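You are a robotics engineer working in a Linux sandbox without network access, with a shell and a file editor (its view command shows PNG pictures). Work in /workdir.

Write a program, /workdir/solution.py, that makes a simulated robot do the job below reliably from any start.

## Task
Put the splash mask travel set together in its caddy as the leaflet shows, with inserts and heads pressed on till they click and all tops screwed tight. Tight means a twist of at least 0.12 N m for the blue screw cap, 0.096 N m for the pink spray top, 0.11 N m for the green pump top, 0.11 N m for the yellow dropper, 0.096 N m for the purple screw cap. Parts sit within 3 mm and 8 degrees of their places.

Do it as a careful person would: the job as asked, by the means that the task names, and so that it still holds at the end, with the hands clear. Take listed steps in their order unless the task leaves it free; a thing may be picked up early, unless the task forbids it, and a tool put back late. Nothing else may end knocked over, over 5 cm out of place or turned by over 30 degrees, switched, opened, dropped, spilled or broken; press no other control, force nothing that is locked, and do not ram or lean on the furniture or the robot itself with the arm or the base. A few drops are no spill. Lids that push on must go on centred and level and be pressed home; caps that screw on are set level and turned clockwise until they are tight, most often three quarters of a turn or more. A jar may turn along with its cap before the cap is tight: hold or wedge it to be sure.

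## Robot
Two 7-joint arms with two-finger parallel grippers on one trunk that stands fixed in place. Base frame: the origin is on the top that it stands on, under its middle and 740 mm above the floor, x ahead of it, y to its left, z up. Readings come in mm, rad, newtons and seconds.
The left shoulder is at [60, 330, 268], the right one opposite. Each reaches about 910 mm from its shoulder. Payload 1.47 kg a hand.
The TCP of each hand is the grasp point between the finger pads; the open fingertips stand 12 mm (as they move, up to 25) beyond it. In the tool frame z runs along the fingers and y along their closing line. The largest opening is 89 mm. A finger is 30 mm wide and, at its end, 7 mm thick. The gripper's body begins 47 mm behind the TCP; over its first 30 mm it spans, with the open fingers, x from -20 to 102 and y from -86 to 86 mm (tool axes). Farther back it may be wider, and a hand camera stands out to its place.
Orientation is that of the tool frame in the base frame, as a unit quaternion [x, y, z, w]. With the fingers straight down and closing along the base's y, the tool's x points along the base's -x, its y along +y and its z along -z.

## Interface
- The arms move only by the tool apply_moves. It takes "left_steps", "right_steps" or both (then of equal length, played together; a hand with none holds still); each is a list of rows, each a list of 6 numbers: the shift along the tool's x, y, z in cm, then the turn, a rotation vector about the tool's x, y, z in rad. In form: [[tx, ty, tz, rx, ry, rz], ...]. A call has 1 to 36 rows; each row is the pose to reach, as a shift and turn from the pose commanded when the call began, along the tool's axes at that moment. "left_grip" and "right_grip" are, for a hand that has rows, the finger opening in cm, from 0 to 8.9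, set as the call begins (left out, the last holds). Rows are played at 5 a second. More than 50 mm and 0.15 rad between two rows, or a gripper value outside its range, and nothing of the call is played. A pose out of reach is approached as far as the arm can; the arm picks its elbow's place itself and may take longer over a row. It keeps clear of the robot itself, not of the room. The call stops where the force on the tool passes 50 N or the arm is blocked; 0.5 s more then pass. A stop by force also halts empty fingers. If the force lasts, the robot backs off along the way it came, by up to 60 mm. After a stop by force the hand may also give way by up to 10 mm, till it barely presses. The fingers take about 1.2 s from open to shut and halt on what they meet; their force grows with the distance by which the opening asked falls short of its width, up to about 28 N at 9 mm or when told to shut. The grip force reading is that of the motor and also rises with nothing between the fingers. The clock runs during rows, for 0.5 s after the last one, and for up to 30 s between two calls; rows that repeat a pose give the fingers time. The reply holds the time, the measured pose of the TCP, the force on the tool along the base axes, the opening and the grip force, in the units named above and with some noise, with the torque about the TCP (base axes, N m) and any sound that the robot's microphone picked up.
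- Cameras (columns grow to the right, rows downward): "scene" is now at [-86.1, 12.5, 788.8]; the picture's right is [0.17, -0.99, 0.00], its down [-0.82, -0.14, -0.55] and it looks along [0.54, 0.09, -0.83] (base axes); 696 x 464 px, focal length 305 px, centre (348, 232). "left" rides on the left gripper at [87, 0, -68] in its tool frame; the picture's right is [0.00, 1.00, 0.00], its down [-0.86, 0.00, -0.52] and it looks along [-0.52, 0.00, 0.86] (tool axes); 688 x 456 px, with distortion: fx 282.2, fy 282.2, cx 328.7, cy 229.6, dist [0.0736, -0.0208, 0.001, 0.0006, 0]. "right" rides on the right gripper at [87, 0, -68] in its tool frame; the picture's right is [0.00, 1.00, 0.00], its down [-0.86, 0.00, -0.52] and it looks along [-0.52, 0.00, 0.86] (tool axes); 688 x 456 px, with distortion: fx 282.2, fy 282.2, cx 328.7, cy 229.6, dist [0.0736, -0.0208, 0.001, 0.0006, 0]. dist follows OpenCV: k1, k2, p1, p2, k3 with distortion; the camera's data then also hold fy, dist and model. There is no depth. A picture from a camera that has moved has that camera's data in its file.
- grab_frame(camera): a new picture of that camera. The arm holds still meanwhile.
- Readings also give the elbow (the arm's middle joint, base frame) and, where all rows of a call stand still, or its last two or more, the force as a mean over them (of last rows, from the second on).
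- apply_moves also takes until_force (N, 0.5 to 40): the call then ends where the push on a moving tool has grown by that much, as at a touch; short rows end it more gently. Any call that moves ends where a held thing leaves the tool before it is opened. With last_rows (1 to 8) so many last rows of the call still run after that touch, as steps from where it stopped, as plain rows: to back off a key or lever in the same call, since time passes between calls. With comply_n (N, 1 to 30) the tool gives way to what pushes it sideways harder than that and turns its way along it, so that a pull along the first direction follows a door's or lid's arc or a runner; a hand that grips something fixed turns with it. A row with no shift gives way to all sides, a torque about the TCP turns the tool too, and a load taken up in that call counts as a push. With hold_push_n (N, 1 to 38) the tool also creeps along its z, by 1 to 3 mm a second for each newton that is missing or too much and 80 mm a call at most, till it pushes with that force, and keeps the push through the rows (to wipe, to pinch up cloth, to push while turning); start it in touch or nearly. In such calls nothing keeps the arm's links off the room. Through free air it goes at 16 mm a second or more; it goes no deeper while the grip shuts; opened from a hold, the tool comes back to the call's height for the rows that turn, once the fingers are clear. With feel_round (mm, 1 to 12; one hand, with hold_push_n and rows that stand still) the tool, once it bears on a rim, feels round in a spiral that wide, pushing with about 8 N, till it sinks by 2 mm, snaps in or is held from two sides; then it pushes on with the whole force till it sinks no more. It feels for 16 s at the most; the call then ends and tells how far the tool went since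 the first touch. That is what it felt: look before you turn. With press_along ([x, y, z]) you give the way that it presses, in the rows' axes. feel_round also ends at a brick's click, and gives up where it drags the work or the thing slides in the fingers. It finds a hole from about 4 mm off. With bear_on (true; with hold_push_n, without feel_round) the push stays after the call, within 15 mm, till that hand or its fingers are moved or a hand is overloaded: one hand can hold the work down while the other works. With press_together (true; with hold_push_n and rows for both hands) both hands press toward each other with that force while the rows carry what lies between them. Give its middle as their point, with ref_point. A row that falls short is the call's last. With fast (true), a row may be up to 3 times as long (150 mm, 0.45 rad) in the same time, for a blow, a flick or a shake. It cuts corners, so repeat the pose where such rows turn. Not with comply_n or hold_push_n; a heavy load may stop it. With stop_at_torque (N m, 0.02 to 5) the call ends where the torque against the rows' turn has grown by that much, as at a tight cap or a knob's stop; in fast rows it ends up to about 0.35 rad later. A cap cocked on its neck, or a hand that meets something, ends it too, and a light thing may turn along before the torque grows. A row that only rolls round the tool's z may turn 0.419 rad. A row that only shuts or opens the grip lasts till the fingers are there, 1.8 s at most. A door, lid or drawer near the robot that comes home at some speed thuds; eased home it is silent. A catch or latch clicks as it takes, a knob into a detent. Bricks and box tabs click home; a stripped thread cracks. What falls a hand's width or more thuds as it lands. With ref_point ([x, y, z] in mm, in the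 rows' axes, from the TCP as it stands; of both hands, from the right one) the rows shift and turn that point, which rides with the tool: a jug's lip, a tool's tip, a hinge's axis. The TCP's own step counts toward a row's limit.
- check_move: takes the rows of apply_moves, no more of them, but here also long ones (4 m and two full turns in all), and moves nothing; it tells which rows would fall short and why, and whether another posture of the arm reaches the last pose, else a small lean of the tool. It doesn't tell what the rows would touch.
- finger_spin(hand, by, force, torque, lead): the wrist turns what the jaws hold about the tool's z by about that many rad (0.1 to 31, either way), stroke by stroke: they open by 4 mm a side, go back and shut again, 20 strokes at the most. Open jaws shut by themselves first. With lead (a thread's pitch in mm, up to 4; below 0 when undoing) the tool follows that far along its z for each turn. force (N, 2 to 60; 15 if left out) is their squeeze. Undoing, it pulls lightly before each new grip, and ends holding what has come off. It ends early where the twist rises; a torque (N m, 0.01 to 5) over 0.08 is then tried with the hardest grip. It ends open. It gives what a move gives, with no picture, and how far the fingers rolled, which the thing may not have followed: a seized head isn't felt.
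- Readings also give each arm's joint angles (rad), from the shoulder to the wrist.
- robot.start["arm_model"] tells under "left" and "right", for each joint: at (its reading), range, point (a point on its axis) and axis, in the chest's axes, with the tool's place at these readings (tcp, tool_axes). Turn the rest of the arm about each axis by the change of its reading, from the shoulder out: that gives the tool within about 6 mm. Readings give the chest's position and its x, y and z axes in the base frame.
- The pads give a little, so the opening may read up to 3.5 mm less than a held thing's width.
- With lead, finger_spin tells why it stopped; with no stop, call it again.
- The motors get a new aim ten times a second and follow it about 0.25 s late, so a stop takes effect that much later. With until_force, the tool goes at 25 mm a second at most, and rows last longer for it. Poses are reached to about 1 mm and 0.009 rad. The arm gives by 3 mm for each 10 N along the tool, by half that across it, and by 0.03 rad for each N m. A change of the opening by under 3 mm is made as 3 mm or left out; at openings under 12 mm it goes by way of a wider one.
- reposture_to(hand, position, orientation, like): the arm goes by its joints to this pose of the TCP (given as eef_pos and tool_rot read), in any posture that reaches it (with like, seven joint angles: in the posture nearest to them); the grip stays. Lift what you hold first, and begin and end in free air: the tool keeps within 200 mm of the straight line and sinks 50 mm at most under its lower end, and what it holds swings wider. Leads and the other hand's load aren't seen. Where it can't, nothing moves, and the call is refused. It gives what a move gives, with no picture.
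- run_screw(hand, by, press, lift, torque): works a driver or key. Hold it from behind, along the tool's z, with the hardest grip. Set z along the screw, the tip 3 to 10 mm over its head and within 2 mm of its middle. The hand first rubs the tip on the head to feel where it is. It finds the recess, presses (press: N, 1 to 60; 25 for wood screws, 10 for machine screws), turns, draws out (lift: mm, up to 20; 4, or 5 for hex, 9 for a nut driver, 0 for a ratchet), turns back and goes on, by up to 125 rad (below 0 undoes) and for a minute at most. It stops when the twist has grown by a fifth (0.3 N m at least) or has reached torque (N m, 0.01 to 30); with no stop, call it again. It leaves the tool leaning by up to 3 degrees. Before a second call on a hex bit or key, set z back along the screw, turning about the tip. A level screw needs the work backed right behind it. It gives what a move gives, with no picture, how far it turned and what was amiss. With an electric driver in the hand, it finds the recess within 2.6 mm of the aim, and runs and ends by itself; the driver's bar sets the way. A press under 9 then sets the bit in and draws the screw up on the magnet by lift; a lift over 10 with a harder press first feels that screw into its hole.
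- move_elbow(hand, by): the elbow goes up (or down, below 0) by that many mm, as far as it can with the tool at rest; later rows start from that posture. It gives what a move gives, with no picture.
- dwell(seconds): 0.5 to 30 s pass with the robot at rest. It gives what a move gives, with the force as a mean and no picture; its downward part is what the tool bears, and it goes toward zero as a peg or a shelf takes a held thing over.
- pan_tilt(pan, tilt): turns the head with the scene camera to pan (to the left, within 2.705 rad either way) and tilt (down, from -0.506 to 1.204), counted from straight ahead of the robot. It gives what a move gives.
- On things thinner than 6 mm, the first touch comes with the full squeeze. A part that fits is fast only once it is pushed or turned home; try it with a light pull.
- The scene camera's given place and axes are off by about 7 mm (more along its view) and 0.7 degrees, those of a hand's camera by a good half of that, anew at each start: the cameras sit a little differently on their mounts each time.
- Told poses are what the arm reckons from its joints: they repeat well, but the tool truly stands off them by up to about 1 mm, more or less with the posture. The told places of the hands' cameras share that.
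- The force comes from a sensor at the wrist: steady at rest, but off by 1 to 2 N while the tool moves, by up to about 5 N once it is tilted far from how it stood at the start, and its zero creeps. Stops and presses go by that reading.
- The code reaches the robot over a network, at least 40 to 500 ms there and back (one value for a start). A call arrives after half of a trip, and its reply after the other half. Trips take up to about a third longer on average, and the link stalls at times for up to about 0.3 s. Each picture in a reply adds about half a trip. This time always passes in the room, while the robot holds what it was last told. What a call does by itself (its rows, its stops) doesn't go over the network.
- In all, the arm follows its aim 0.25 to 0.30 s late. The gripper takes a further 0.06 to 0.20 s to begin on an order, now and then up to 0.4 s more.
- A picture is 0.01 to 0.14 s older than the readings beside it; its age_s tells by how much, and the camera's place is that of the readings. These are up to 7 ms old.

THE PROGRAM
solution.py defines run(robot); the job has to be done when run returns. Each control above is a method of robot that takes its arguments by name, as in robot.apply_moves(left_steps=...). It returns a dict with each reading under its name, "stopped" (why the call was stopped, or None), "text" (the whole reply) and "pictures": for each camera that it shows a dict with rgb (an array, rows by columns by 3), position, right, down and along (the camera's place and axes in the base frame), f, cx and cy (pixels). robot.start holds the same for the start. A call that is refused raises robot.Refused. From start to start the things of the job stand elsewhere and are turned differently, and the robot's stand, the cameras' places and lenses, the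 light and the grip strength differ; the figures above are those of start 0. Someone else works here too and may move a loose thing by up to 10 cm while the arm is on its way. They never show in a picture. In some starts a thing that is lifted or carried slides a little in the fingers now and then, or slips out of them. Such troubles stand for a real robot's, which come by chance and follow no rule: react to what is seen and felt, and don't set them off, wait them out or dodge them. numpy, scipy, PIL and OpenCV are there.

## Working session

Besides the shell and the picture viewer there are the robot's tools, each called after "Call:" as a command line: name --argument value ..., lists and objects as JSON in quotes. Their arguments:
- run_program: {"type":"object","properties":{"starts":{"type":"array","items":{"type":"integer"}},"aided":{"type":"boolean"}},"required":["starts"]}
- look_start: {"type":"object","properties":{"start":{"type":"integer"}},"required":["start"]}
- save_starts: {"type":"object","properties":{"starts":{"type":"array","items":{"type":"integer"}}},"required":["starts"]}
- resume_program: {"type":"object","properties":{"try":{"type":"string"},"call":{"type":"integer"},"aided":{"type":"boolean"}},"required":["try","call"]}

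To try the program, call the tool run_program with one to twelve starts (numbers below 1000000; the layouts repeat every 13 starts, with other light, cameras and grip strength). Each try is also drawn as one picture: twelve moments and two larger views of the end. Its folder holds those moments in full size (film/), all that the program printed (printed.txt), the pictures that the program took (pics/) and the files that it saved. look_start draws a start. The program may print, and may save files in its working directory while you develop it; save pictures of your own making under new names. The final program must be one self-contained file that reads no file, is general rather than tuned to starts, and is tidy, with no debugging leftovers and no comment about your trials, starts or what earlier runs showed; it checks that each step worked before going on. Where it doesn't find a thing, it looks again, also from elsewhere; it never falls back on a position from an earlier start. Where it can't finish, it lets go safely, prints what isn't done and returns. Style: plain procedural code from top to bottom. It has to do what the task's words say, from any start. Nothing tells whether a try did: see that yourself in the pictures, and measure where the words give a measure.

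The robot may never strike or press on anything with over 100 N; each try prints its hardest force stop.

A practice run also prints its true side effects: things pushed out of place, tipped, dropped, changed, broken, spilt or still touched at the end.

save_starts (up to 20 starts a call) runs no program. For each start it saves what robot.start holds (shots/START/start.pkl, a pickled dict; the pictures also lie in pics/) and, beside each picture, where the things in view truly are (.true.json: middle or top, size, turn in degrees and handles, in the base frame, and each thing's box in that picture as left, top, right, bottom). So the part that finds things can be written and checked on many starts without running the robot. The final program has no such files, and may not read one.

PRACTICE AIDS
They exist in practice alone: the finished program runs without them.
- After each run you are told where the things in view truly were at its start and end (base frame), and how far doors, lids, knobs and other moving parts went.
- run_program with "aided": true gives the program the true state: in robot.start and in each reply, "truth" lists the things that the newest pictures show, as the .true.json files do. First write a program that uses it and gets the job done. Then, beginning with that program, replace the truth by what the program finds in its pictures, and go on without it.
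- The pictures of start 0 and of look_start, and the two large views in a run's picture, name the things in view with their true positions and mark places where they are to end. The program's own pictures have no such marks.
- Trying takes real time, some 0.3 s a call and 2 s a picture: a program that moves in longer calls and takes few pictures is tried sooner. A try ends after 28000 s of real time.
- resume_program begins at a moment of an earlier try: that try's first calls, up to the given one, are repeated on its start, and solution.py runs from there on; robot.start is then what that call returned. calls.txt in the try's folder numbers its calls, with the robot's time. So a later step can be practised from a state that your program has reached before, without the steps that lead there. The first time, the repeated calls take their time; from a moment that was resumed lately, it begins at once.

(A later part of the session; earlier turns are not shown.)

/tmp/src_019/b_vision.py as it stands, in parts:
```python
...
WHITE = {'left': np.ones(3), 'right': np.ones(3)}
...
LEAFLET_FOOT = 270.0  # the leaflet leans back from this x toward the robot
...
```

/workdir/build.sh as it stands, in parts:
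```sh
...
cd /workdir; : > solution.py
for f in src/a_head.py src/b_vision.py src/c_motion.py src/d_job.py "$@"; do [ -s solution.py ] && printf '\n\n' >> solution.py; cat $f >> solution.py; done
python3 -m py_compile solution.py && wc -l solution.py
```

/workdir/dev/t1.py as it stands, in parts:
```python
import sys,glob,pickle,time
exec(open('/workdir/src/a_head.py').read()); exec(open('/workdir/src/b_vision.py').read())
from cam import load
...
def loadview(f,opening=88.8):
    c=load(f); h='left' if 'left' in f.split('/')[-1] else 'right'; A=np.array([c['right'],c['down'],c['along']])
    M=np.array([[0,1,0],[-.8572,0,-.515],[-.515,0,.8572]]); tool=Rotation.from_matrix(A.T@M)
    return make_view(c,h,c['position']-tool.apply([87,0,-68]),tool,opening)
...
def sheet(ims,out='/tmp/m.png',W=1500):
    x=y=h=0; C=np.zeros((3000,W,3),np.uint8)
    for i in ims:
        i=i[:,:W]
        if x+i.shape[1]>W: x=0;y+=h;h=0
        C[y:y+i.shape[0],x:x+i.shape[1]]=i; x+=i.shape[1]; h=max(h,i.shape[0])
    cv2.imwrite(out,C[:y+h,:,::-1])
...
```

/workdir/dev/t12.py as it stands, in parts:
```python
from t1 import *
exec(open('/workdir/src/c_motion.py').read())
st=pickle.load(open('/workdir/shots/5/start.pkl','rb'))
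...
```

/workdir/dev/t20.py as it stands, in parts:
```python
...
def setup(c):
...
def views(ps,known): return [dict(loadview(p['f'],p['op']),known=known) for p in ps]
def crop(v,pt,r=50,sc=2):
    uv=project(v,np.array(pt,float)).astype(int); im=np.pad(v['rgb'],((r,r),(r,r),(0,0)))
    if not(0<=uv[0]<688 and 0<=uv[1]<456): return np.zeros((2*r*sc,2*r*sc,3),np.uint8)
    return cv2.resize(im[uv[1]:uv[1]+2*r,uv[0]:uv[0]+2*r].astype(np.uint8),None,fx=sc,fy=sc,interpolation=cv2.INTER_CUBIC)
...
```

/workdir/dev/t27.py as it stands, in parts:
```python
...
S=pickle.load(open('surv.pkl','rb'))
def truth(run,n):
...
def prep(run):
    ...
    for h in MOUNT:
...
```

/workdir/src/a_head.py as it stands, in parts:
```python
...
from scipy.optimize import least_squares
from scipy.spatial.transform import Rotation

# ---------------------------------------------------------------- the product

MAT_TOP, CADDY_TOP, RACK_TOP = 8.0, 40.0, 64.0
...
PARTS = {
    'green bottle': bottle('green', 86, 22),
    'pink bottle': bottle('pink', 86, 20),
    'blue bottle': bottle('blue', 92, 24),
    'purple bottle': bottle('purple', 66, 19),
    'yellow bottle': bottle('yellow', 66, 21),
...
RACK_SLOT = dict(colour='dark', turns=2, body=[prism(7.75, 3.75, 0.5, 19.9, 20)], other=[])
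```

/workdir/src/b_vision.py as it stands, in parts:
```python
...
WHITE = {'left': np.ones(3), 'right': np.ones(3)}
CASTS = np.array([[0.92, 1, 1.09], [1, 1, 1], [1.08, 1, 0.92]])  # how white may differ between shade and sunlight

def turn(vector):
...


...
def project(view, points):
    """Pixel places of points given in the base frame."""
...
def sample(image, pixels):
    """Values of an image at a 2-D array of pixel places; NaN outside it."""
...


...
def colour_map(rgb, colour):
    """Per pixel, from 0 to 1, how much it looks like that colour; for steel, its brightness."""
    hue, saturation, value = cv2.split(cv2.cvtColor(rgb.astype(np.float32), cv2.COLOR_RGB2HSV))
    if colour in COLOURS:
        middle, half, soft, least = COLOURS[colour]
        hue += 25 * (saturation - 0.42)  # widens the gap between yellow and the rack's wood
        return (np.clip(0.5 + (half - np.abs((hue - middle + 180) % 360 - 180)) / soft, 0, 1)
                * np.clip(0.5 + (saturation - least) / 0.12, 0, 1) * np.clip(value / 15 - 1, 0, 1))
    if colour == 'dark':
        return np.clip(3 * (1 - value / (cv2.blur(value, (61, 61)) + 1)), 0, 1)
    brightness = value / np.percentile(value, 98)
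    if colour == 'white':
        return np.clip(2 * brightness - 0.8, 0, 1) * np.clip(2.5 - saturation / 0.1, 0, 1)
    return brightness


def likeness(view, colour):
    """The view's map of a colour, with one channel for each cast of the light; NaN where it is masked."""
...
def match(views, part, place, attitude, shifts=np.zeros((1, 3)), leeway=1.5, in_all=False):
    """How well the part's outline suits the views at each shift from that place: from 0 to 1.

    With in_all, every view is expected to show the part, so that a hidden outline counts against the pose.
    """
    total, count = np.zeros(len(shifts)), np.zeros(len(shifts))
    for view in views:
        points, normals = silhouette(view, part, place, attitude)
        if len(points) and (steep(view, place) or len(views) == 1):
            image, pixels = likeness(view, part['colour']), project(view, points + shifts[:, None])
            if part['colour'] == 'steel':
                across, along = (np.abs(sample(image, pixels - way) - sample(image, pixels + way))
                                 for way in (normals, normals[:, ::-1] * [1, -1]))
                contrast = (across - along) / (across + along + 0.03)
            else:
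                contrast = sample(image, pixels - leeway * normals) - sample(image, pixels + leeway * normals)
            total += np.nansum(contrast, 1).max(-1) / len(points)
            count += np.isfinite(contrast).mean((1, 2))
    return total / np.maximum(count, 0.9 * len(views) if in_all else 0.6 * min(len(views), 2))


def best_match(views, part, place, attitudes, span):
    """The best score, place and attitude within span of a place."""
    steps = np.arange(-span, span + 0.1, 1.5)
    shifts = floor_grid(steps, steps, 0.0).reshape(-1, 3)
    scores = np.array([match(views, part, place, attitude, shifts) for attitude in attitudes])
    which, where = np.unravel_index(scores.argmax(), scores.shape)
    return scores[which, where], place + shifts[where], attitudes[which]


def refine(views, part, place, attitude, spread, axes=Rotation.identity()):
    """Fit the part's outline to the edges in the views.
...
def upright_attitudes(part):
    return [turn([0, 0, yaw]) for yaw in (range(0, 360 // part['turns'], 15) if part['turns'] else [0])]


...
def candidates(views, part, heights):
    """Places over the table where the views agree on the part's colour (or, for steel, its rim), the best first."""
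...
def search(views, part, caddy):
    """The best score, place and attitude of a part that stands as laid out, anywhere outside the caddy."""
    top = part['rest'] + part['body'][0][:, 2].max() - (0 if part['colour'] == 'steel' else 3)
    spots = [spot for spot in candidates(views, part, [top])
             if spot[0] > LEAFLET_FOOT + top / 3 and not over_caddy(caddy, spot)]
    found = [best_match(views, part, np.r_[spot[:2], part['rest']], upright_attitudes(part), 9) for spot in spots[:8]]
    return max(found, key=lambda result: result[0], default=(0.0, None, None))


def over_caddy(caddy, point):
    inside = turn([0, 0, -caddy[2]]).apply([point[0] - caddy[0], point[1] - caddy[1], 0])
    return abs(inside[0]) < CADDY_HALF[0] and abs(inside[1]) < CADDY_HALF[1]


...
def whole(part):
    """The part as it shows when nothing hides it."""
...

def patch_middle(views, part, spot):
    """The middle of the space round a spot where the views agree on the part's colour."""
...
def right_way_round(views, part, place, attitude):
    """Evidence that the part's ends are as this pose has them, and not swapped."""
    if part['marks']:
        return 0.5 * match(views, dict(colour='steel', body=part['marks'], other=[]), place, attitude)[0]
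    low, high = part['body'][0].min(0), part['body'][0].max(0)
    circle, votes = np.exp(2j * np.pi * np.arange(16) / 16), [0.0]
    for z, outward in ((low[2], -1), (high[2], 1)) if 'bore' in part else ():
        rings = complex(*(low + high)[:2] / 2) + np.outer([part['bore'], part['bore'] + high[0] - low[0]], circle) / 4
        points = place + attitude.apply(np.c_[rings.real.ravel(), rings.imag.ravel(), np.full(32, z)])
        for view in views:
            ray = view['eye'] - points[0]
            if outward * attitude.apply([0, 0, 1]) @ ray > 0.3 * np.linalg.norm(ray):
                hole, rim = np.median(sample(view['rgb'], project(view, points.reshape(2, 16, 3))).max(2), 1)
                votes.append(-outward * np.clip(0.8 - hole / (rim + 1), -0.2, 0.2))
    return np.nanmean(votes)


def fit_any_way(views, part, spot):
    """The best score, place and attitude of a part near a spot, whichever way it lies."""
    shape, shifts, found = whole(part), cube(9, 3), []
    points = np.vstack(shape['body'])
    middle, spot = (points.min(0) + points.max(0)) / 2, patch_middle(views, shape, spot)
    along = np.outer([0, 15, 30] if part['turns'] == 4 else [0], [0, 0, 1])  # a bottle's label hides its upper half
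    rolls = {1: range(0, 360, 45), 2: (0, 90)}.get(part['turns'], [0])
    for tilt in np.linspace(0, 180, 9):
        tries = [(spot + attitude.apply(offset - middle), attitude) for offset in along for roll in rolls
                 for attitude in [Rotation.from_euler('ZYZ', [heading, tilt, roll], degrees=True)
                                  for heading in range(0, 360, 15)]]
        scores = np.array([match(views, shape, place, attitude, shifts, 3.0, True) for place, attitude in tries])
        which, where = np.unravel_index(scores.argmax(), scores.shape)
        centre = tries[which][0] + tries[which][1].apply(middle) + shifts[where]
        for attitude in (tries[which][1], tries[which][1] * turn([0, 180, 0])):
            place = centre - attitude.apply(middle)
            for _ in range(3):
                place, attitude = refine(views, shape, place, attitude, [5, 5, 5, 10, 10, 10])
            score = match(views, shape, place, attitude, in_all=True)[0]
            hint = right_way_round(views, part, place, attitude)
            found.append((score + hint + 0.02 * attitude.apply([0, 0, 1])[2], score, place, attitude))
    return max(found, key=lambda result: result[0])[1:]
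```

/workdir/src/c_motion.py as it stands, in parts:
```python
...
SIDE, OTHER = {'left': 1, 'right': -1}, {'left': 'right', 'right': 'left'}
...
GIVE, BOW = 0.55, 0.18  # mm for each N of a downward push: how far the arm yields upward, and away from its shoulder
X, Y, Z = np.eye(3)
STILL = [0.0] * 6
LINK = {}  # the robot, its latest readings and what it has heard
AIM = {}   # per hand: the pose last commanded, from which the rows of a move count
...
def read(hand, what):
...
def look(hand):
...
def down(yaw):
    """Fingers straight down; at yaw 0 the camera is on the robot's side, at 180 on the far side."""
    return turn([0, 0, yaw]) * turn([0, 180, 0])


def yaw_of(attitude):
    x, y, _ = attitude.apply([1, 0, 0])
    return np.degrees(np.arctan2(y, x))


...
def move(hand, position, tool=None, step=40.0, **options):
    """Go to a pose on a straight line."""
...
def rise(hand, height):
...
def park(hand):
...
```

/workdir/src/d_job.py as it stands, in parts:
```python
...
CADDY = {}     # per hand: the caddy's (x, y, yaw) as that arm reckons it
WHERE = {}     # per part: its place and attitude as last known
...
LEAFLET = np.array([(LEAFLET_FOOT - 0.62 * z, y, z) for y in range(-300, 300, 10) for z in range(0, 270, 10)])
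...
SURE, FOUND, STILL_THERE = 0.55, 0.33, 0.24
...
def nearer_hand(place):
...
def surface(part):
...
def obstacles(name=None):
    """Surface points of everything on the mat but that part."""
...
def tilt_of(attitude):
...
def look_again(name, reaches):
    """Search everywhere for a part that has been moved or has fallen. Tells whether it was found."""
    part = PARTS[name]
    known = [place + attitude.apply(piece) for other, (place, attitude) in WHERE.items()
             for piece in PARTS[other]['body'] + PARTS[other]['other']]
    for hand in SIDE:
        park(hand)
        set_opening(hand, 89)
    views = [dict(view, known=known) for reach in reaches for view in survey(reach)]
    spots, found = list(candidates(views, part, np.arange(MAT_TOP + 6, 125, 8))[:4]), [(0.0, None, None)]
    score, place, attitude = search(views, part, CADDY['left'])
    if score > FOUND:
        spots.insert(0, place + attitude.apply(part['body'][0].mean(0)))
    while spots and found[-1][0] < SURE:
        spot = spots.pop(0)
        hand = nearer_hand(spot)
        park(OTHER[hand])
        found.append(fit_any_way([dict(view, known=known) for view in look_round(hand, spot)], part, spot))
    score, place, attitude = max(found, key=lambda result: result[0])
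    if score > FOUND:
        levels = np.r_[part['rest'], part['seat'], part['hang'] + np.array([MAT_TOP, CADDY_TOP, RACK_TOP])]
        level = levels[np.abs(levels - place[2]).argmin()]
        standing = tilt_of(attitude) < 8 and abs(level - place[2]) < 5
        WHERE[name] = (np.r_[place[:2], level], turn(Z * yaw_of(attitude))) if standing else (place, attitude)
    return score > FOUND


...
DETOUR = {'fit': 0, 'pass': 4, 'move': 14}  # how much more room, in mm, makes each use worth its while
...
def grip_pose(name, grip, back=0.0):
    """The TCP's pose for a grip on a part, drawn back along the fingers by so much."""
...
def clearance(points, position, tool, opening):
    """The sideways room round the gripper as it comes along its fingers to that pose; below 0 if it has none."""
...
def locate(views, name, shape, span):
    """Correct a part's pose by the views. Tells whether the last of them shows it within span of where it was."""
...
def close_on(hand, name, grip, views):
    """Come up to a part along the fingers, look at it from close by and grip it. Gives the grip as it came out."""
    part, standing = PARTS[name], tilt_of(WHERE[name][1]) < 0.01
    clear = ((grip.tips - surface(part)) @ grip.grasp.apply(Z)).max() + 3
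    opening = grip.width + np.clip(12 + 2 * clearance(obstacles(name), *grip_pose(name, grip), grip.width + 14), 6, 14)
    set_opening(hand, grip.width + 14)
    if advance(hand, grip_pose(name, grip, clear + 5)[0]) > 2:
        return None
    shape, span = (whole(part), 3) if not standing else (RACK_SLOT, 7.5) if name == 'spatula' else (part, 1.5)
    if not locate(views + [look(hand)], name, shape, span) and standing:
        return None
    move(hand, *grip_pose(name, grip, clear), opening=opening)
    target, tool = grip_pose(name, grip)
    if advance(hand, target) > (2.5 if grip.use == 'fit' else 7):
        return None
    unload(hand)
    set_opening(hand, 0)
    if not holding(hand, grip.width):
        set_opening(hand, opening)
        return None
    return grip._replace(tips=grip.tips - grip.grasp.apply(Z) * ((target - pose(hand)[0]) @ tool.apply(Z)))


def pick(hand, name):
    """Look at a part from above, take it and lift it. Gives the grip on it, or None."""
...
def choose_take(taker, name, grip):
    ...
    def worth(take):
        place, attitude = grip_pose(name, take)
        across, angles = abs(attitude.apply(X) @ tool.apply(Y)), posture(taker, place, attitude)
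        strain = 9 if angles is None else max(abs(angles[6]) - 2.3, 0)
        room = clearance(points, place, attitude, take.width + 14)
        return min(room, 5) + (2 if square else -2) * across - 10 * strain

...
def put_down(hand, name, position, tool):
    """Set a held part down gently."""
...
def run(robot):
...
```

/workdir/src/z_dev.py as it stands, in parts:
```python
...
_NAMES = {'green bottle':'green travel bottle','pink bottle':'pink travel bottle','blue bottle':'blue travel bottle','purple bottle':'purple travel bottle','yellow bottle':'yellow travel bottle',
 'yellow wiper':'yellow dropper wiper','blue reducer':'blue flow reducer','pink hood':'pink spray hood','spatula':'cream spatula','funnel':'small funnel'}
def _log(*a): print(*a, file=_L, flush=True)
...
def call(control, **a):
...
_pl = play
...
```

```bash
cd /workdir && python3 - <<'E'
def sub(path, old, new):
    s=open(path).read(); assert s.count(old)==1, (path, old[:50], s.count(old)); open(path,'w').write(s.replace(old,new))
V,J='src/b_vision.py','src/d_job.py'
sub(V,"CASTS = np.array([[0.92, 1, 1.09], [1, 1, 1], [1.08, 1, 0.92]])","CASTS = np.array([[0.93, 1, 1.08], [1, 1, 1], [1.06, 1, 0.94]])")
sub(V,"""rack's wood
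""","""rack's wood
        saturation *= 1 + np.clip((value - 225) / 50, 0, 0.5)  # glare washes a colour out
""")
sub(J,"""    spots, found = list(candidates(views, part, np.arange(MAT_TOP + 6, 125, 8))[:4]), [(0.0, None, None)]
    score, place, attitude = search(views, part, CADDY['left'])
""","""    spots = list(candidates(views, part, np.arange(MAT_TOP + 6, 125, 8))[:4])
    score, place, attitude = search(views, part, CADDY['left'])
    found = [(min(score, 0.9 * SURE), place, attitude)]  # holds unless a closer look shows something better
""")
sub(J,"""    part, standing = PARTS[name], tilt_of(WHERE[name][1]) < 0.01
    clear =""","""    part = PARTS[name]
    clear =""")
sub(J,"""    shape, span = (whole(part), 3) if not standing else (RACK_SLOT, 7.5) if name == 'spatula' else (part, 1.5)
    if not locate(views + [look(hand)], name, shape, span) and standing:
        return None
""","""    views = views + [look(hand)]
    if tilt_of(WHERE[name][1]) > 0.01:  # the fingers may hide a lying part, so it need not show
        locate(views, name, whole(part), 3)
    elif name == 'spatula':
        locate(views, name, RACK_SLOT, 7.5)
    elif not locate(views, name, part, 1.5):
        return None
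""")
E
cd dev && python3 t27.py | cut -c1-150 && cat > t30.py <<'E'
# full search, and the best false hit once the true part is masked
from t27 import *
def g(run):
    V=prep(run); out={}; c=S[run]['cal']['left']
    for n,p in PARTS.items():
        pl,at=truth(run,n); sc,q,_=search(V,p,c)
        V2=[dict(v,known=[pl+at.apply(x) for x in p['body']],maps={}) for v in V]
        out[n]=(sc,np.linalg.norm(q-pl),search(V2,p,c)[0])
    return run,out
with Pool(2) as P: R=P.map(g,[r for r in S if r[-2:] in ('13','17','19','21','34','42','43','44','46','49')])
for n in PARTS: print('%-19s min %.2f maxerr %.1f false %.2f margin %.2f'%(n,min(o[n][0] for r,o in R),max(o[n][1] for r,o in R),max(o[n][2] for r,o in R),min(o[n][0]-o[n][2] for r,o in R)))
E
time python3 t30.py
```

```text
green bottle        0.59@17 0.61@30 0.62@47 med 0.71 | 0.48@34 0.51@33 0.58@46 med 0.76 | 0.66@47 0.69@46 0.74@35 med 0.83
pink bottle         0.54@36 0.54@16 0.54@17 med 0.70 | 0.54@29 0.57@34 0.58@40 med 0.73 | 0.61@51 0.63@49 0.66@43 med 0.82
blue bottle         0.47@36 0.49@30 0.54@49 med 0.65 | 0.48@48 0.50@33 0.50@51 med 0.67 | 0.61@51 0.64@31 0.66@40 med 0.78
purple bottle       0.54@24 0.55@36 0.57@17 med 0.63 | 0.63@32 0.68@34 0.68@28 med 0.80 | 0.72@46 0.74@37 0.75@47 med 0.82
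yellow bottle       0.56@17 0.60@22 0.60@45 med 0.66 | 0.68@34 0.70@32 0.71@43 med 0.84 | 0.00@39 0.66@47 0.67@46 med 0.80
purple ball insert  0.73@43 0.76@46 0.76@35 med 0.86 | 0.54@44 0.61@32 0.63@42 med 0.86 | 0.64@49 0.67@48 0.67@38 med 0.81
yellow wiper        0.75@43 0.78@13 0.78@14 med 0.86 | 0.54@46 0.55@34 0.57@36 med 0.66 | 0.67@48 0.68@50 0.68@49 med 0.81
blue reducer        0.74@43 0.75@40 0.76@22 med 0.87 | 0.59@35 0.62@44 0.66@38 med 0.84 | 0.62@42 0.62@43 0.62@38 med 0.73
green pump top      0.72@40 0.77@49 0.77@22 med 0.86 | 0.49@44 0.63@46 0.64@32 med 0.75 | 0.67@34 0.69@32 0.72@36 med 0.81
pink spray top      0.72@40 0.74@13 0.74@17 med 0.84 | 0.51@35 0.53@38 0.57@32 med 0.69 | 0.69@47 0.70@31 0.74@48 med 0.82
purple screw cap    0.71@33 0.72@48 0.72@46 med 0.83 | 0.57@49 0.61@46 0.61@34 med 0.74 | 0.68@32 0.68@49 0.69@34 med 0.74
yellow dropper      0.74@39 0.76@46 0.76@13 med 0.84 | 0.53@38 0.54@32 0.56@48 med 0.67 | 0.73@32 0.73@50 0.74@42 med 0.83
blue screw cap      0.68@33 0.69@20 0.70@50 med 0.78 | 0.56@44 0.61@50 0.61@32 med 0.74 | 0.01@40 0.03@32 0.62@51 med 0.70
white pump head     0.54@19 0.55@41 0.56@43 med 0.69 | 0.51@34 0.57@43 0.61@42 med 0.69 | 0.01@51 0.01@41 0.35@34 med 0.51
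pink hood           0.47@43 0.61@13 0.64@19 med 0.82 | 0.68@32 0.69@44 0.70@49 med 0.82 | 0.61@41 0.62@37 0.73@35 med 0.81
spatula             0.48@14 0.56@13 0.56@43 med 0.70 | 0.09@43 0.38@31 0.41@36 med 0.64 | 0.33@32 0.34@50 0.35@45 med 0.48
funnel              0.55@20 0.57@18 0.58@29 med 0.62 | 0.51@51 0.53@37 0.55@48 med 0.64 | 0.51@41 0.63@38 0.63@50 med 0.74
green bottle        min 0.62 maxerr 1.6 false 0.10 margin 0.52
pink bottle         min 0.57 maxerr 2.1 false 0.15 margin 0.42
blue bottle         min 0.58 maxerr 1.1 false 0.19 margin 0.42
purple bottle       min 0.58 maxerr 2.1 false 0.21 margin 0.39
yellow bottle       min 0.56 maxerr 1.6 false 0.20 margin 0.39
purple ball insert  min 0.74 maxerr 2.5 false 0.35 margin 0.41
yellow wiper        min 0.75 maxerr 2.1 false 0.42 margin 0.39
blue reducer        min 0.73 maxerr 1.8 false 0.33 margin 0.53
green pump top      min 0.79 maxerr 2.5 false 0.32 margin 0.50
pink spray top      min 0.75 maxerr 2.2 false 0.44 margin 0.35
purple screw cap    min 0.72 maxerr 2.7 false 0.47 margin 0.30
yellow dropper      min 0.53 maxerr 4.7 false 0.33 margin 0.29
blue screw cap      min 0.76 maxerr 2.5 false 0.22 margin 0.57
white pump head     min 0.27 maxerr 393.5 false 0.32 margin 0.00
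pink hood           min 0.45 maxerr 2.7 false 0.30 margin 0.15
spatula             min 0.55 maxerr 3.0 false 0.40 margin 0.16
funnel              min 0.58 maxerr 2.5 false 0.28 margin 0.30
real	1m22.950s
user	2m13.515s
sys	0m8.308s
```

```bash
cd /workdir/dev && cat > t31.py <<'E'
import t27; from t27 import *
G=t27.match.__globals__
def g(run):
    V=prep(run); out={}; c=S[run]['cal']['left']
    for mode in ('mean','max'):
        G['colour_at']=lambda view,colour,points: getattr(sample(likeness(view, colour), project(view, points)),mode)(-1)
        for n,p in PARTS.items():
            pl,at=truth(run,n); top = p['rest'] + p['body'][0][:, 2].max() - (0 if p['colour'] == 'steel' else 3)
            sp=[s for s in candidates(V,p,[top]) if s[0]>LEAFLET_FOOT+top/3 and not over_caddy(c,s)]
            d=np.array([np.abs(s[:2]-pl[:2]).max() for s in sp]); k=np.nonzero(d<12)[0]
            out[n,mode]=(int(k[0]),round(float(d[k[0]]),1),run[-2:]) if len(k) else (99,99,run[-2:])
    return out
with Pool(2) as P: R=P.map(g,list(S))
for n in PARTS: print('%-19s'%n,*[(sorted(o[n,m] for o in R)[-2:],max(o[n,m][1] for o in R)) for m in ('mean','max')])
E
time python3 t31.py
```

```text
green bottle        ([(1, 3.5, '13'), (1, 3.5, '43')], 3.5) ([(1, 3.5, '13'), (1, 3.5, '43')], 3.5)
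pink bottle         ([(1, 3.5, '49'), (1, 6.5, '17')], 6.5) ([(0, 2.5, '23'), (1, 5.0, '17')], 5.0)
blue bottle         ([(0, 5.0, '13'), (0, 5.0, '19')], 5.0) ([(99, 99, '42'), (99, 99, '43')], 99)
purple bottle       ([(0, 1.0, '48'), (0, 1.0, '51')], 1.0) ([(0, 1.0, '46'), (0, 1.0, '48')], 1.0)
yellow bottle       ([(0, 1.5, '51'), (2, 3.5, '17')], 3.5) ([(0, 1.5, '51'), (1, 2.0, '17')], 2.0)
purple ball insert  ([(3, 4.5, '49'), (4, 4.0, '43')], 6.0) ([(3, 4.5, '38'), (3, 4.5, '48')], 6.0)
yellow wiper        ([(0, 3.0, '18'), (1, 1.5, '43')], 3.0) ([(0, 1.5, '51'), (2, 1.5, '43')], 1.5)
blue reducer        ([(0, 2.0, '51'), (0, 2.5, '18')], 2.5) ([(0, 2.0, '51'), (0, 2.5, '18')], 2.5)
green pump top      ([(0, 8.5, '49'), (0, 8.5, '51')], 8.5) ([(0, 8.5, '49'), (0, 8.5, '51')], 8.5)
pink spray top      ([(1, 10.0, '18'), (1, 10.0, '29')], 10.0) ([(1, 8.5, '49'), (1, 8.5, '51')], 10.0)
purple screw cap    ([(0, 2.5, '17'), (0, 2.5, '18')], 2.5) ([(0, 2.5, '17'), (0, 2.5, '18')], 2.5)
yellow dropper      ([(99, 99, '48'), (99, 99, '49')], 99) ([(99, 99, '48'), (99, 99, '49')], 99)
blue screw cap      ([(0, 2.5, '18'), (0, 3.5, '51')], 3.5) ([(2, 4.0, '33'), (12, 4.0, '21')], 5.0)
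white pump head     ([(12, 6.2, '43'), (27, 6.2, '19')], 7.8) ([(2, 6.2, '43'), (11, 6.2, '19')], 7.8)
pink hood           ([(1, 0.5, '21'), (1, 2.5, '19')], 4.0) ([(0, 2.5, '24'), (0, 2.5, '43')], 2.5)
spatula             ([(0, 3.0, '51'), (0, 4.5, '18')], 4.5) ([(2, 1.5, '45'), (3, 3.0, '44')], 4.5)
funnel              ([(0, 3.0, '18'), (0, 3.0, '37')], 3.0) ([(0, 3.0, '37'), (0, 3.5, '32')], 3.5)
real	2m30.277s
user	4m17.566s
sys	0m27.930s
```

```bash
cd /workdir/dev && cat > t32.py <<'E'
import t27; from t27 import *
G=t27.match.__globals__; old=G['colour_map']; n='white pump head'; p=PARTS[n]
def mk(K,lo,gain,s0):
    def cm(rgb,colour):
        if colour!='white' or K==0: return old(rgb,colour)
        hue,sat,val=cv2.split(cv2.cvtColor(rgb.astype(np.float32),cv2.COLOR_RGB2HSV))
        return np.clip(gain*(val/(cv2.blur(val,(K,K))+1)-lo),0,1)*np.clip(s0-sat/0.1,0,1)
    return cm
def g(run):
    V=prep(run); out={}; c=S[run]['cal']['left']; pl,at=truth(run,n); L=[q for q in S[run]['pics'] if q['name']==n][:2]
    for mode in MODES:
        G['colour_map']=mk(*mode)
        for v in V: v['maps'].clear()
        sp=[s for s in candidates(V,p,[23]) if s[0]>LEAFLET_FOOT+8 and not over_caddy(c,s)]
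        d=np.array([np.abs(s[:2]-pl[:2]).max() for s in sp]); k=np.nonzero(d<12)[0]
        false=max([best_match(V,p,np.r_[s[:2],8],upright_attitudes(p)[::2],9)[0] for s,e in zip(sp[:8],d) if e>30]) if int(run[-2:])%3==1 else 0
        lk=[best_match([loadview(q['f'],q['op'])],p,pl,[at],3)[0] for q in L] if int(run[:3])>=18 and run[-2:] not in ('41','51') and len(L)==2 else [1,1]
        out[mode]=(int(k[0]) if len(k) else 99,best_match(V,p,pl,[at],3)[0],*lk,false)
    return out
MODES=[(0,0,0,0),(101,1.05,2.5,3),(101,1.0,3.5,3),(61,1.05,3.5,3),(151,1.0,3,3)]
with Pool(2) as P: R=P.map(g,list(S))
for m in MODES: A=np.sort(np.array([o[m] for o in R]),0); print(m,'rank',A[-3:,0],'surv',A[:3,1],'first',A[:2,2],'close',A[:3,3],'false',A[-2:,4])
E
time python3 t32.py
```

```text
(0, 0, 0, 0) rank [ 5. 12. 27.] surv [0.54 0.55 0.56] first [0.51 0.57] close [0.35 0.43 0.45] false [0.26 0.27]
(101, 1.05, 2.5, 3) rank [1. 1. 2.] surv [0.51 0.61 0.65] first [0.66 0.68] close [0.49 0.5  0.52] false [0.29 0.3 ]
(101, 1.0, 3.5, 3) rank [1. 1. 1.] surv [0.68 0.7  0.77] first [0.67 0.68] close [0.52 0.56 0.6 ] false [0.3  0.33]
(61, 1.05, 3.5, 3) rank [1. 1. 1.] surv [0.65 0.7  0.71] first [0.67 0.69] close [0.47 0.48 0.49] false [0.29 0.33]
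(151, 1.0, 3, 3) rank [1. 1. 1.] surv [0.59 0.63 0.67] first [0.66 0.7 ] close [0.52 0.53 0.57] false [0.29 0.32]
real	0m45.559s
user	1m16.061s
sys	0m11.270s
```

```bash
cd /workdir && python3 - <<'E'
def sub(path, old, new):
    s=open(path).read(); assert s.count(old)==1, (path, old[:50], s.count(old)); open(path,'w').write(s.replace(old,new))
V,J='src/b_vision.py','src/d_job.py'
sub(V,"""    if colour == 'dark':
        return np.clip(3 * (1 - value / (cv2.blur(value, (61, 61)) + 1)), 0, 1)
    brightness = value / np.percentile(value, 98)
    if colour == 'white':
        return np.clip(2 * brightness - 0.8, 0, 1) * np.clip(2.5 - saturation / 0.1, 0, 1)
    return brightness
""","""    if colour == 'dark':
        return np.clip(3 * (1 - value / (cv2.blur(value, (61, 61)) + 1)), 0, 1)
    if colour == 'white':
        return np.clip(3.5 * (value / (cv2.blur(value, (101, 101)) + 1) - 1), 0, 1) * np.clip(3 - 10 * saturation, 0, 1)
    return value / np.percentile(value, 98)
""")
sub(V,"upright_attitudes(part), 9) for spot in spots[:8]]","upright_attitudes(part), 15) for spot in spots[:8]]")
E
awk 'length>120{print FILENAME": "FNR}' src/[a-d]*.py; cd dev; cat t21.py | head -30; time python3 t21.py | cut -c1-130 | tail -50
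```

```text
from t20 import *
from multiprocessing import Pool
def job(c):
    K=setup(c); V=views(c['pics'],K); part=PARTS[c['name']]; t=time.time()
    s,pl,at=fit_any_way(V,part,c['spot']); P=np.vstack(part['body']+part['other']+part['sunk']+part['marks']); mid=pl+at.apply((P.min(0)+P.max(0))/2)
    tilt=np.degrees(np.arccos(at.apply([0,0,1])[2])); e=np.linalg.norm(mid-c['true'][:3]); near=np.linalg.norm(c['spot']-c['true'][:3])<45
    ok=e<3 and abs(tilt-c['true'][4])<7
    return ok,near,s,'%s %d %-18s s%.2f e%.0f t%.0f T%d hint %.2f cpu%.0f'%(c['run'][-2:],c['n'],c['name'],s,e,tilt,c['true'][4],right_way_round(V,part,pl,at),time.time()-t)
if __name__=='__main__':
    S=[c for c in D if len(sys.argv)<2 or any(a in c['name'] for a in sys.argv[1:])]
    R=Pool(2).map(job,S,1)
    for ok,near,s,l in R:
        if near and not ok: print('BAD',l)
    print('good',sorted(round(r[2],2) for r in R if r[0]).__repr__().replace('np.float64','')); print('false',[(r[3][8:20].strip(),float(round(r[2],2))) for r in R if not r[1]]); print(max(int(r[3].split('cpu')[1]) for r in R))
BAD 36 499 green pump top     s0.28 e11 t114 T89 hint 0.10 cpu7
BAD 37 712 yellow wiper       s0.51 e2 t22 T68 hint 0.00 cpu5
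BAD 38 815 funnel             s0.40 e7 t1 T0 hint 0.10 cpu7
BAD 41 639 purple ball insert s0.68 e5 t50 T133 hint -0.02 cpu5
BAD 32 493 blue screw cap     s0.59 e3 t173 T180 hint 0.16 cpu7
good [(0.32), (0.33), (0.4), (0.43), (0.56), (0.61), (0.62), (0.63), (0.64), (0.64), (0.65), (0.66), (0.67), (0.67), (0.67), (0.67
false [('lue bottle', 0.65), ('funnel', 0.31), ('funnel', 0.26), ('funnel', 0.32), ('funnel', 0.39), ('unnel', 0.13), ('unnel', 0.
15
real	3m40.251s
user	7m11.411s
sys	0m1.127s
```

```bash
cd /workdir/dev && cat > t33.py <<'E'
from t20 import *
ims=[]
for c in D:
    if (c['run'][-2:],c['n']) in (('36',499),('41',639),('32',493)):
        K=setup(c); V=views(c['pics'],K); part=PARTS[c['name']]; print(c['name'],c['true'],c['spot'],patch_middle(V,whole(part),c['spot']),WHITE)
        for v in V:
            ims.append(crop(v,c['true'][:3],48,2)); ims.append(crop(dict(v,rgb=np.nan_to_num(likeness(v,part['colour']),nan=.3)*255),c['true'][:3],48,2))
sheet(ims,W=1540)
E
python3 t33.py
```

```text
green pump top [492.0, 296.0, 22.0, 94.0, 89.0] [508.5 299.5  38. ] [506.3  299.46  28.25] {'left': array([1.03, 1.03, 0.94], dtype=float32), 'right': array([1.06, 1.02, 0.93], dtype=float32)}
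purple ball insert [505.0, 297.0, 17.0, 26.0, 133.0] [502.5 296.5  14. ] [503.81 296.14  18.28] {'left': array([1.03, 1.02, 0.95], dtype=float32), 'right': array([1.02, 1.02, 0.97], dtype=float32)}
blue screw cap [563.0, 162.0, 22.0, 17.0, 180.0] [562.5 161.5  30. ] [562.54 160.57  19.54] {'left': array([1.05, 0.99, 0.96], dtype=float32), 'right': array([1.04, 0.99, 0.96], dtype=float32)}
```

View /tmp/m.png

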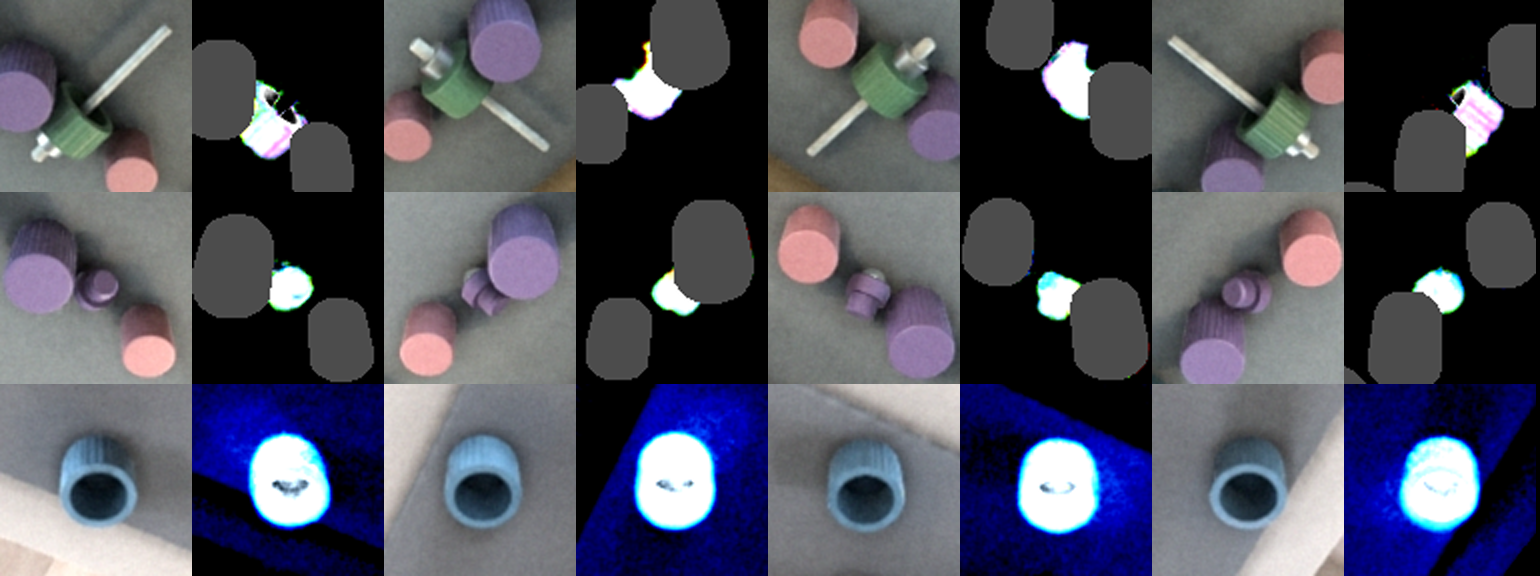

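```bash
cd /workdir && python3 - <<'E'
def sub(path, old, new):
    s=open(path).read(); assert s.count(old)==1, (path, old[:50], s.count(old)); open(path,'w').write(s.replace(old,new))
def between(path, a, b, new):
    s=open(path).read(); i=s.index(a); j=s.index(b,i) if b else len(s); open(path,'w').write(s[:i]+new+s[j:])
V='src/b_vision.py'
sub(V,"0.9 * len(views) if in_all","0.75 * len(views) if in_all")
between(V,"        which, where = np.unravel_index(scores.argmax(), scores.shape)\n        centre",None,'''        for which in np.argsort(-scores.max(1))[[0, 2]]:
            place, guess = tries[which]
            centre = place + guess.apply(middle) + shifts[scores[which].argmax()]
            for attitude in (guess, guess * turn([0, 180, 0])):
                place = centre - attitude.apply(middle)
                for _ in range(3):
                    place, attitude = refine(views, shape, place, attitude, [5, 5, 5, 10, 10, 10])
                score = match(views, shape, place, attitude, in_all=True)[0]
                hint = right_way_round(views, part, place, attitude)
                found.append((score + hint + 0.02 * attitude.apply(Z)[2], score, place, attitude))
    return max(found, key=lambda result: result[0])[1:]
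''')
s=open(V).read()
s=s.replace("attitude.apply([0, 0, 1]) @ ray","attitude.apply(Z) @ ray").replace("else [0], [0, 0, 1])","else [0], Z)").replace("turn([0, 0, yaw]) for yaw","turn(Z * yaw) for yaw").replace("turn([0, 0, -caddy[2]])","turn(-Z * caddy[2])").replace("guess * turn([0, 180, 0])","guess * turn(Y * 180)")
open(V,'w').write(s)
sub('src/c_motion.py',"X, Y, Z = np.eye(3)\n","")
sub('src/c_motion.py',"turn([0, 0, yaw]) * turn([0, 180, 0])","turn(Z * yaw) * turn(Y * 180)")
sub('src/c_motion.py',"attitude.apply([1, 0, 0])","attitude.apply(X)")
sub('src/a_head.py',"import Rotation\n","import Rotation\n\nX, Y, Z = np.eye(3)\n")
E
cd dev; sed -i "s/print('good'.*/print('good',[float(round(x,2)) for x in sorted(r[2] for r in R if r[0])]); print('false',[(r[3][7:16].strip(),float(round(r[2],2))) for r in R if not r[1]])/" t21.py; time python3 t21.py
```

```text
BAD 36 499 green pump top     s0.46 e23 t89 T89 hint -0.01 cpu11
BAD 37 712 yellow wiper       s0.51 e2 t22 T68 hint 0.00 cpu10
BAD 38 815 funnel             s0.40 e7 t1 T0 hint 0.10 cpu13
BAD 41 639 purple ball insert s0.81 e5 t46 T133 hint -0.03 cpu9
BAD 32 493 blue screw cap     s0.60 e3 t174 T180 hint 0.16 cpu11
good [0.39, 0.39, 0.47, 0.51, 0.56, 0.62, 0.64, 0.65, 0.66, 0.66, 0.67, 0.67, 0.7, 0.71, 0.71, 0.73, 0.73, 0.74, 0.77, 0.77, 0.78, 0.78, 0.79, 0.8, 0.81, 0.81, 0.81, 0.83, 0.83, 0.83, 0.83, 0.85, 0.86, 0.88, 0.93]
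false [('blue bott', 0.65), ('funnel', 0.37), ('funnel', 0.26), ('funnel', 0.38), ('funnel', 0.47), ('funnel', 0.14), ('funnel', 0.23), ('funnel', 0.35), ('funnel', 0.37), ('white pu', 0.64), ('funnel', 0.33), ('funnel', 0.29), ('funnel', 0.24), ('funnel', 0.39), ('funnel', 0.32), ('funnel', 0.29), ('funnel', 0.41), ('funnel', 0.26)]
real	5m53.088s
user	11m29.935s
sys	0m2.307s
```

```bash
cd /workdir && awk '/===== white/{f=1} /===== pink hood/{f=0} f' runs/020_start51/log.txt | grep -E "^  >|EV" | grep -v advance | cut -c1-170; grep -h "EV MOVED" runs/019_start41/log.txt runs/013*/log.txt runs/014*/log.txt runs/018*/log.txt| grep -E "tilt 0" | awk '{print}' | python3 -c "
import sys,re
for l in sys.stdin:
    m=re.search(r'MOVED \d+ [\d.]+ (.*?) \[(.*?)\] -> \[(.*?)\] yaw (\S+)',l); a=[float(x) for x in m[2].split()]; b=[float(x) for x in m[3].split()]
    if a[2]==b[2] and a[2]<60 and abs(a[0]-b[0])+abs(a[1]-b[1])>30: print(m[1],a,b,m[4])
"
```

```text
  > choose_grip ((array([0., 0., 8.]), array([180., 180.,   0.]), 31.5, 'fit'), 'lean 0', 'room 22.7') cpu0.1
  > match 0.71 [514.5 388.    8. ] [ -0.  -0. -90.]
  > locate (np.True_, array([515.12, 388.4 ,  17.  ]), array([ -0.  ,  -0.  , -89.89]), 'true', '') cpu0.1
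  > choose_grip ((array([0., 0., 8.]), array([180., 180.,   0.]), 31.5, 'fit'), 'lean 0', 'room 23.3') cpu0.1
  > match 0.0 [516.62 388.4    8.  ] [ -0.    -0.   -89.89]
  > locate (np.False_, array([515.12, 388.4 ,  17.  ]), array([ -0.  ,  -0.  , -89.89]), 'true', '') cpu0.0
  > close_on None cpu0.0
  > pick ('white pump head', False) cpu0.3
  > candidates [[495.0, -3.5, 22.0], [394.5, -60.5, 14.0], [553.5, 334.0, 14.0], [472.5, -62.0, 14.0]] cpu3.0
  > candidates  cpu0.2
  > search ('white', 31.5, np.float64(0.65), array([561., 334.,   8.]), array([ -0.,  -0., -90.])) cpu1.7
  > fit_any_way (np.float64(0.59), array([560.51, 335.02,  15.91]), 'tilt 2', 'axis', array([ 0.03, -0.02,  1.  ]), 'true', '') cpu12.2
  > look_again (np.True_, (array([560.2 , 335.19,   8.  ]), 0)) cpu17.4
  > choose_grip ((array([0., 0., 8.]), array([ -0., 180.,   0.]), 31.5, 'fit'), 'lean 0', 'room 15.3') cpu0.1
  > match 0.67 [560.2  335.19   8.  ] [ -0.   -0.  -87.6]
  > locate (np.True_, array([560.93, 335.04,  17.  ]), array([  0.  ,   0.  , -86.98]), 'true', '') cpu0.1
  > choose_grip ((array([0., 0., 8.]), array([ -0., 180.,   0.]), 31.5, 'fit'), 'lean 0', 'room 16.0') cpu0.1
  > match 0.31 [560.93 336.54   8.  ] [  0.     0.   -86.98]
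  > locate (np.True_, array([560.93, 335.63,  17.  ]), array([  0.  ,   0.  , -86.52]), 'true', '') cpu0.0
  > close_on (array([-0.  ,  0.  ,  8.02]), array([ -0., 180.,   0.]), 31.5, 'fit') cpu0.1
  > pick ('white pump head', True) cpu0.3
  > lower True cpu0.0
  > fit_part ('white pump head', True) cpu0.0Traceback (most recent call last):
  File "<string>", line 4, in <module>
    m=re.search(r'MOVED \d+ [\d.]+ (.*?) \[(.*?)\] -> \[(.*?)\] yaw (\S+)',l); a=[float(x) for x in m[2].split()]; b=[float(x) for x in m[3].split()]
                                                                                  ~~~~~^^^
ValueError: could not convert string to float: '515.0,'
```

```bash
cd /workdir && grep -h "EV MOVED" runs/019_start{39,40,41}/log.txt runs/013*/log.txt runs/018*/log.txt| grep -E "tilt 0" | tr -d , | python3 -c "
import sys,re
for l in sys.stdin:
    m=re.search(r'MOVED \d+ [\d.]+ (.*?) \[(.*?)\] -> \[(.*?)\] yaw (\S+)',l); a=[float(x) for x in m[2].split()]; b=[float(x) for x in m[3].split()]
    if a[2]==b[2] and a[2]<60 and abs(a[0]-b[0])+abs(a[1]-b[1])>30: print(m[1],a,b,m[4])
"; cd dev; python3 - <<'E'
from t27 import *
from t20 import crop
run='020_start51'; prep(run); n='white pump head'; p=PARTS[n]; L=[q for q in S[run]['pics'] if q['name']==n][-2:]; ims=[]
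for q in L:
    v=loadview(q['f'],q['op']); pl,at=np.array([560.93,335.3,8]),turn(Z*-87); print(best_match([v],p,pl,[at],3)[0])
    ims+=[crop(v,pl+9*Z,90,2),crop(dict(v,rgb=np.nan_to_num(likeness(v,'white'),nan=.3)*255),pl+9*Z,90,2)]
sheet(ims)
E
```

```text
yellow travel bottle [383.0, -140.0, 41.0] [325.0, -105.0, 41.0] 96.0
blue screw cap [508.0, 110.0, 22.0] [555.0, 67.0, 22.0] 83.0
white pump head [515.0, 390.0, 17.0] [466.0, 371.0, 17.0] 83.0
purple travel bottle [364.0, -210.0, 41.0] [326.0, -209.0, 41.0] 109.0
blue screw cap [508.0, 210.0, 22.0] [541.0, 176.0, 22.0] 93.0
0.8892826437950134
0.43031156063079834
```

View /tmp/m.png

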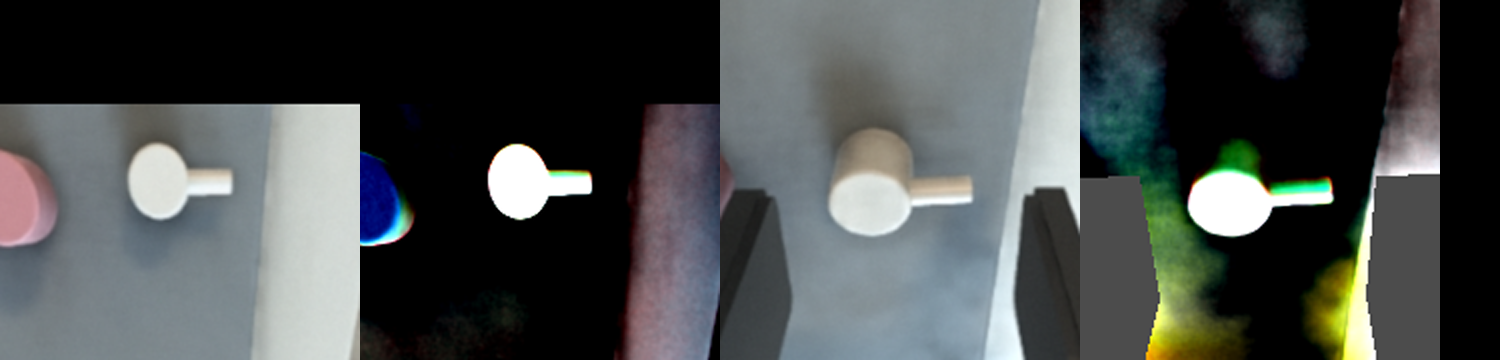

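```bash
cd /workdir && cat > dev/x_inject.py <<'E'
# development only: lets go of parts in mid carry, or sets them down elsewhere, to exercise the recovery
_R = dict(done=set(), miss={}); _P = dict(bottle=0.2, other=0.3)
def _rng():
    if 'rng' not in _R: _R['rng'] = np.random.default_rng(int(abs(CADDY['left'][0])*1e5) % 100000)
    return _R['rng']
_carry = carry
def carry(hand, position, tool):
    name, rng = _S['cur'], _rng()
    if name in _R['done']: return _carry(hand, position, tool)
    _R['done'].add(name)
    if rng.random() > _P['bottle' if 'bottle' in name else 'other']: return _carry(hand, position, tool)
    rise(hand, position[2]); a = AIM[hand][0].copy(); b = np.array(position); n = np.linalg.norm(b-a); d = (b-a)/n
    s = rng.uniform(0, n-60); move(hand, a+d*s)
    move(hand, a+d*min(s+rng.choice([20, 80]), n), opening=PARTS[name]['width']+12)
    call('dwell', seconds=1.5); _pl(hand, [STILL], 0); _S.update(held=None, off=None)
    _log('EV DROP', name, 'at', (a+d*s).round()); return True
def _shift(name):
    rng = _rng(); hand = nearer_hand(WHERE[name][0]); park(OTHER[hand]); _S['cur'] = name; _R['done'].add(name)
    if 'head' in name: DETOUR['move'] = -50
    grip = pick(hand, name); DETOUR['move'] = 14
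    if not grip: return
    old = WHERE[name]; O = np.vstack([obstacles(name), LEAFLET]); best = None
    for _ in range(400):
        v = rng.uniform(45, 100)*np.exp(2j*np.pi*rng.random()); pl = old[0]+[v.real, v.imag, 0]
        WHERE[name] = pl, turn(Z*rng.uniform(-25, 25))*old[1]
        P = pl+WHERE[name][1].apply(surface(PARTS[name])); gap = np.linalg.norm(P[:, None, :2]-O[O[:, 2] < 120][:, :2], axis=2).min()
        inside = over_caddy(CADDY[hand], pl) or (305 < pl[0] < 440 and 145 < pl[1]-CADDY[hand][1] < 378)
        if 315 < pl[0] < 570 and abs(pl[1]-CADDY[hand][1]) < 365 and not inside and gap > 8 and clearance(O, *grip_pose(name, grip), grip.width+8) > 1.5:
            if best is None or (gap < best[0] and rng.random() < .02): best = gap, WHERE[name]
    WHERE[name] = best[1] if best else old
    put_down(hand, name, *grip_pose(name, grip)); _log('EV DROP shift', name, WHERE[name][0], 'gap', best and best[0]); WHERE[name] = old
_dp2 = do_part; _BAD = []
def do_part(name):
    c = {'white pump head': 'green'}.get(name, PARTS[name]['colour'])
    if any(PARTS[b]['colour'] == c and ('bottle' in b or PARTS[name]['how'] == 'press') for b in _BAD):
        _BAD.append(name); return True
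    if PARTS[name]['rest'] == MAT_TOP and name in WHERE and _rng().random() < (.7 if 'head' in name else .25): _shift(name); _log('=====', name)
    ok = _dp2(name)
    t = _S['T'].get(_NAMES.get(name, name)); _log('EV RESULT', name, ok, t and (t['centre'], t['tilt']))
    if not ok: _BAD.append(name); print('failed', name)
    return True
E
sed -i 's/for _ in range(8):\n        if not (name/XX/' src/d_job.py; ./build.sh src/z_dev.py dev/x_inject.py
```

```text
1367 solution.py
```

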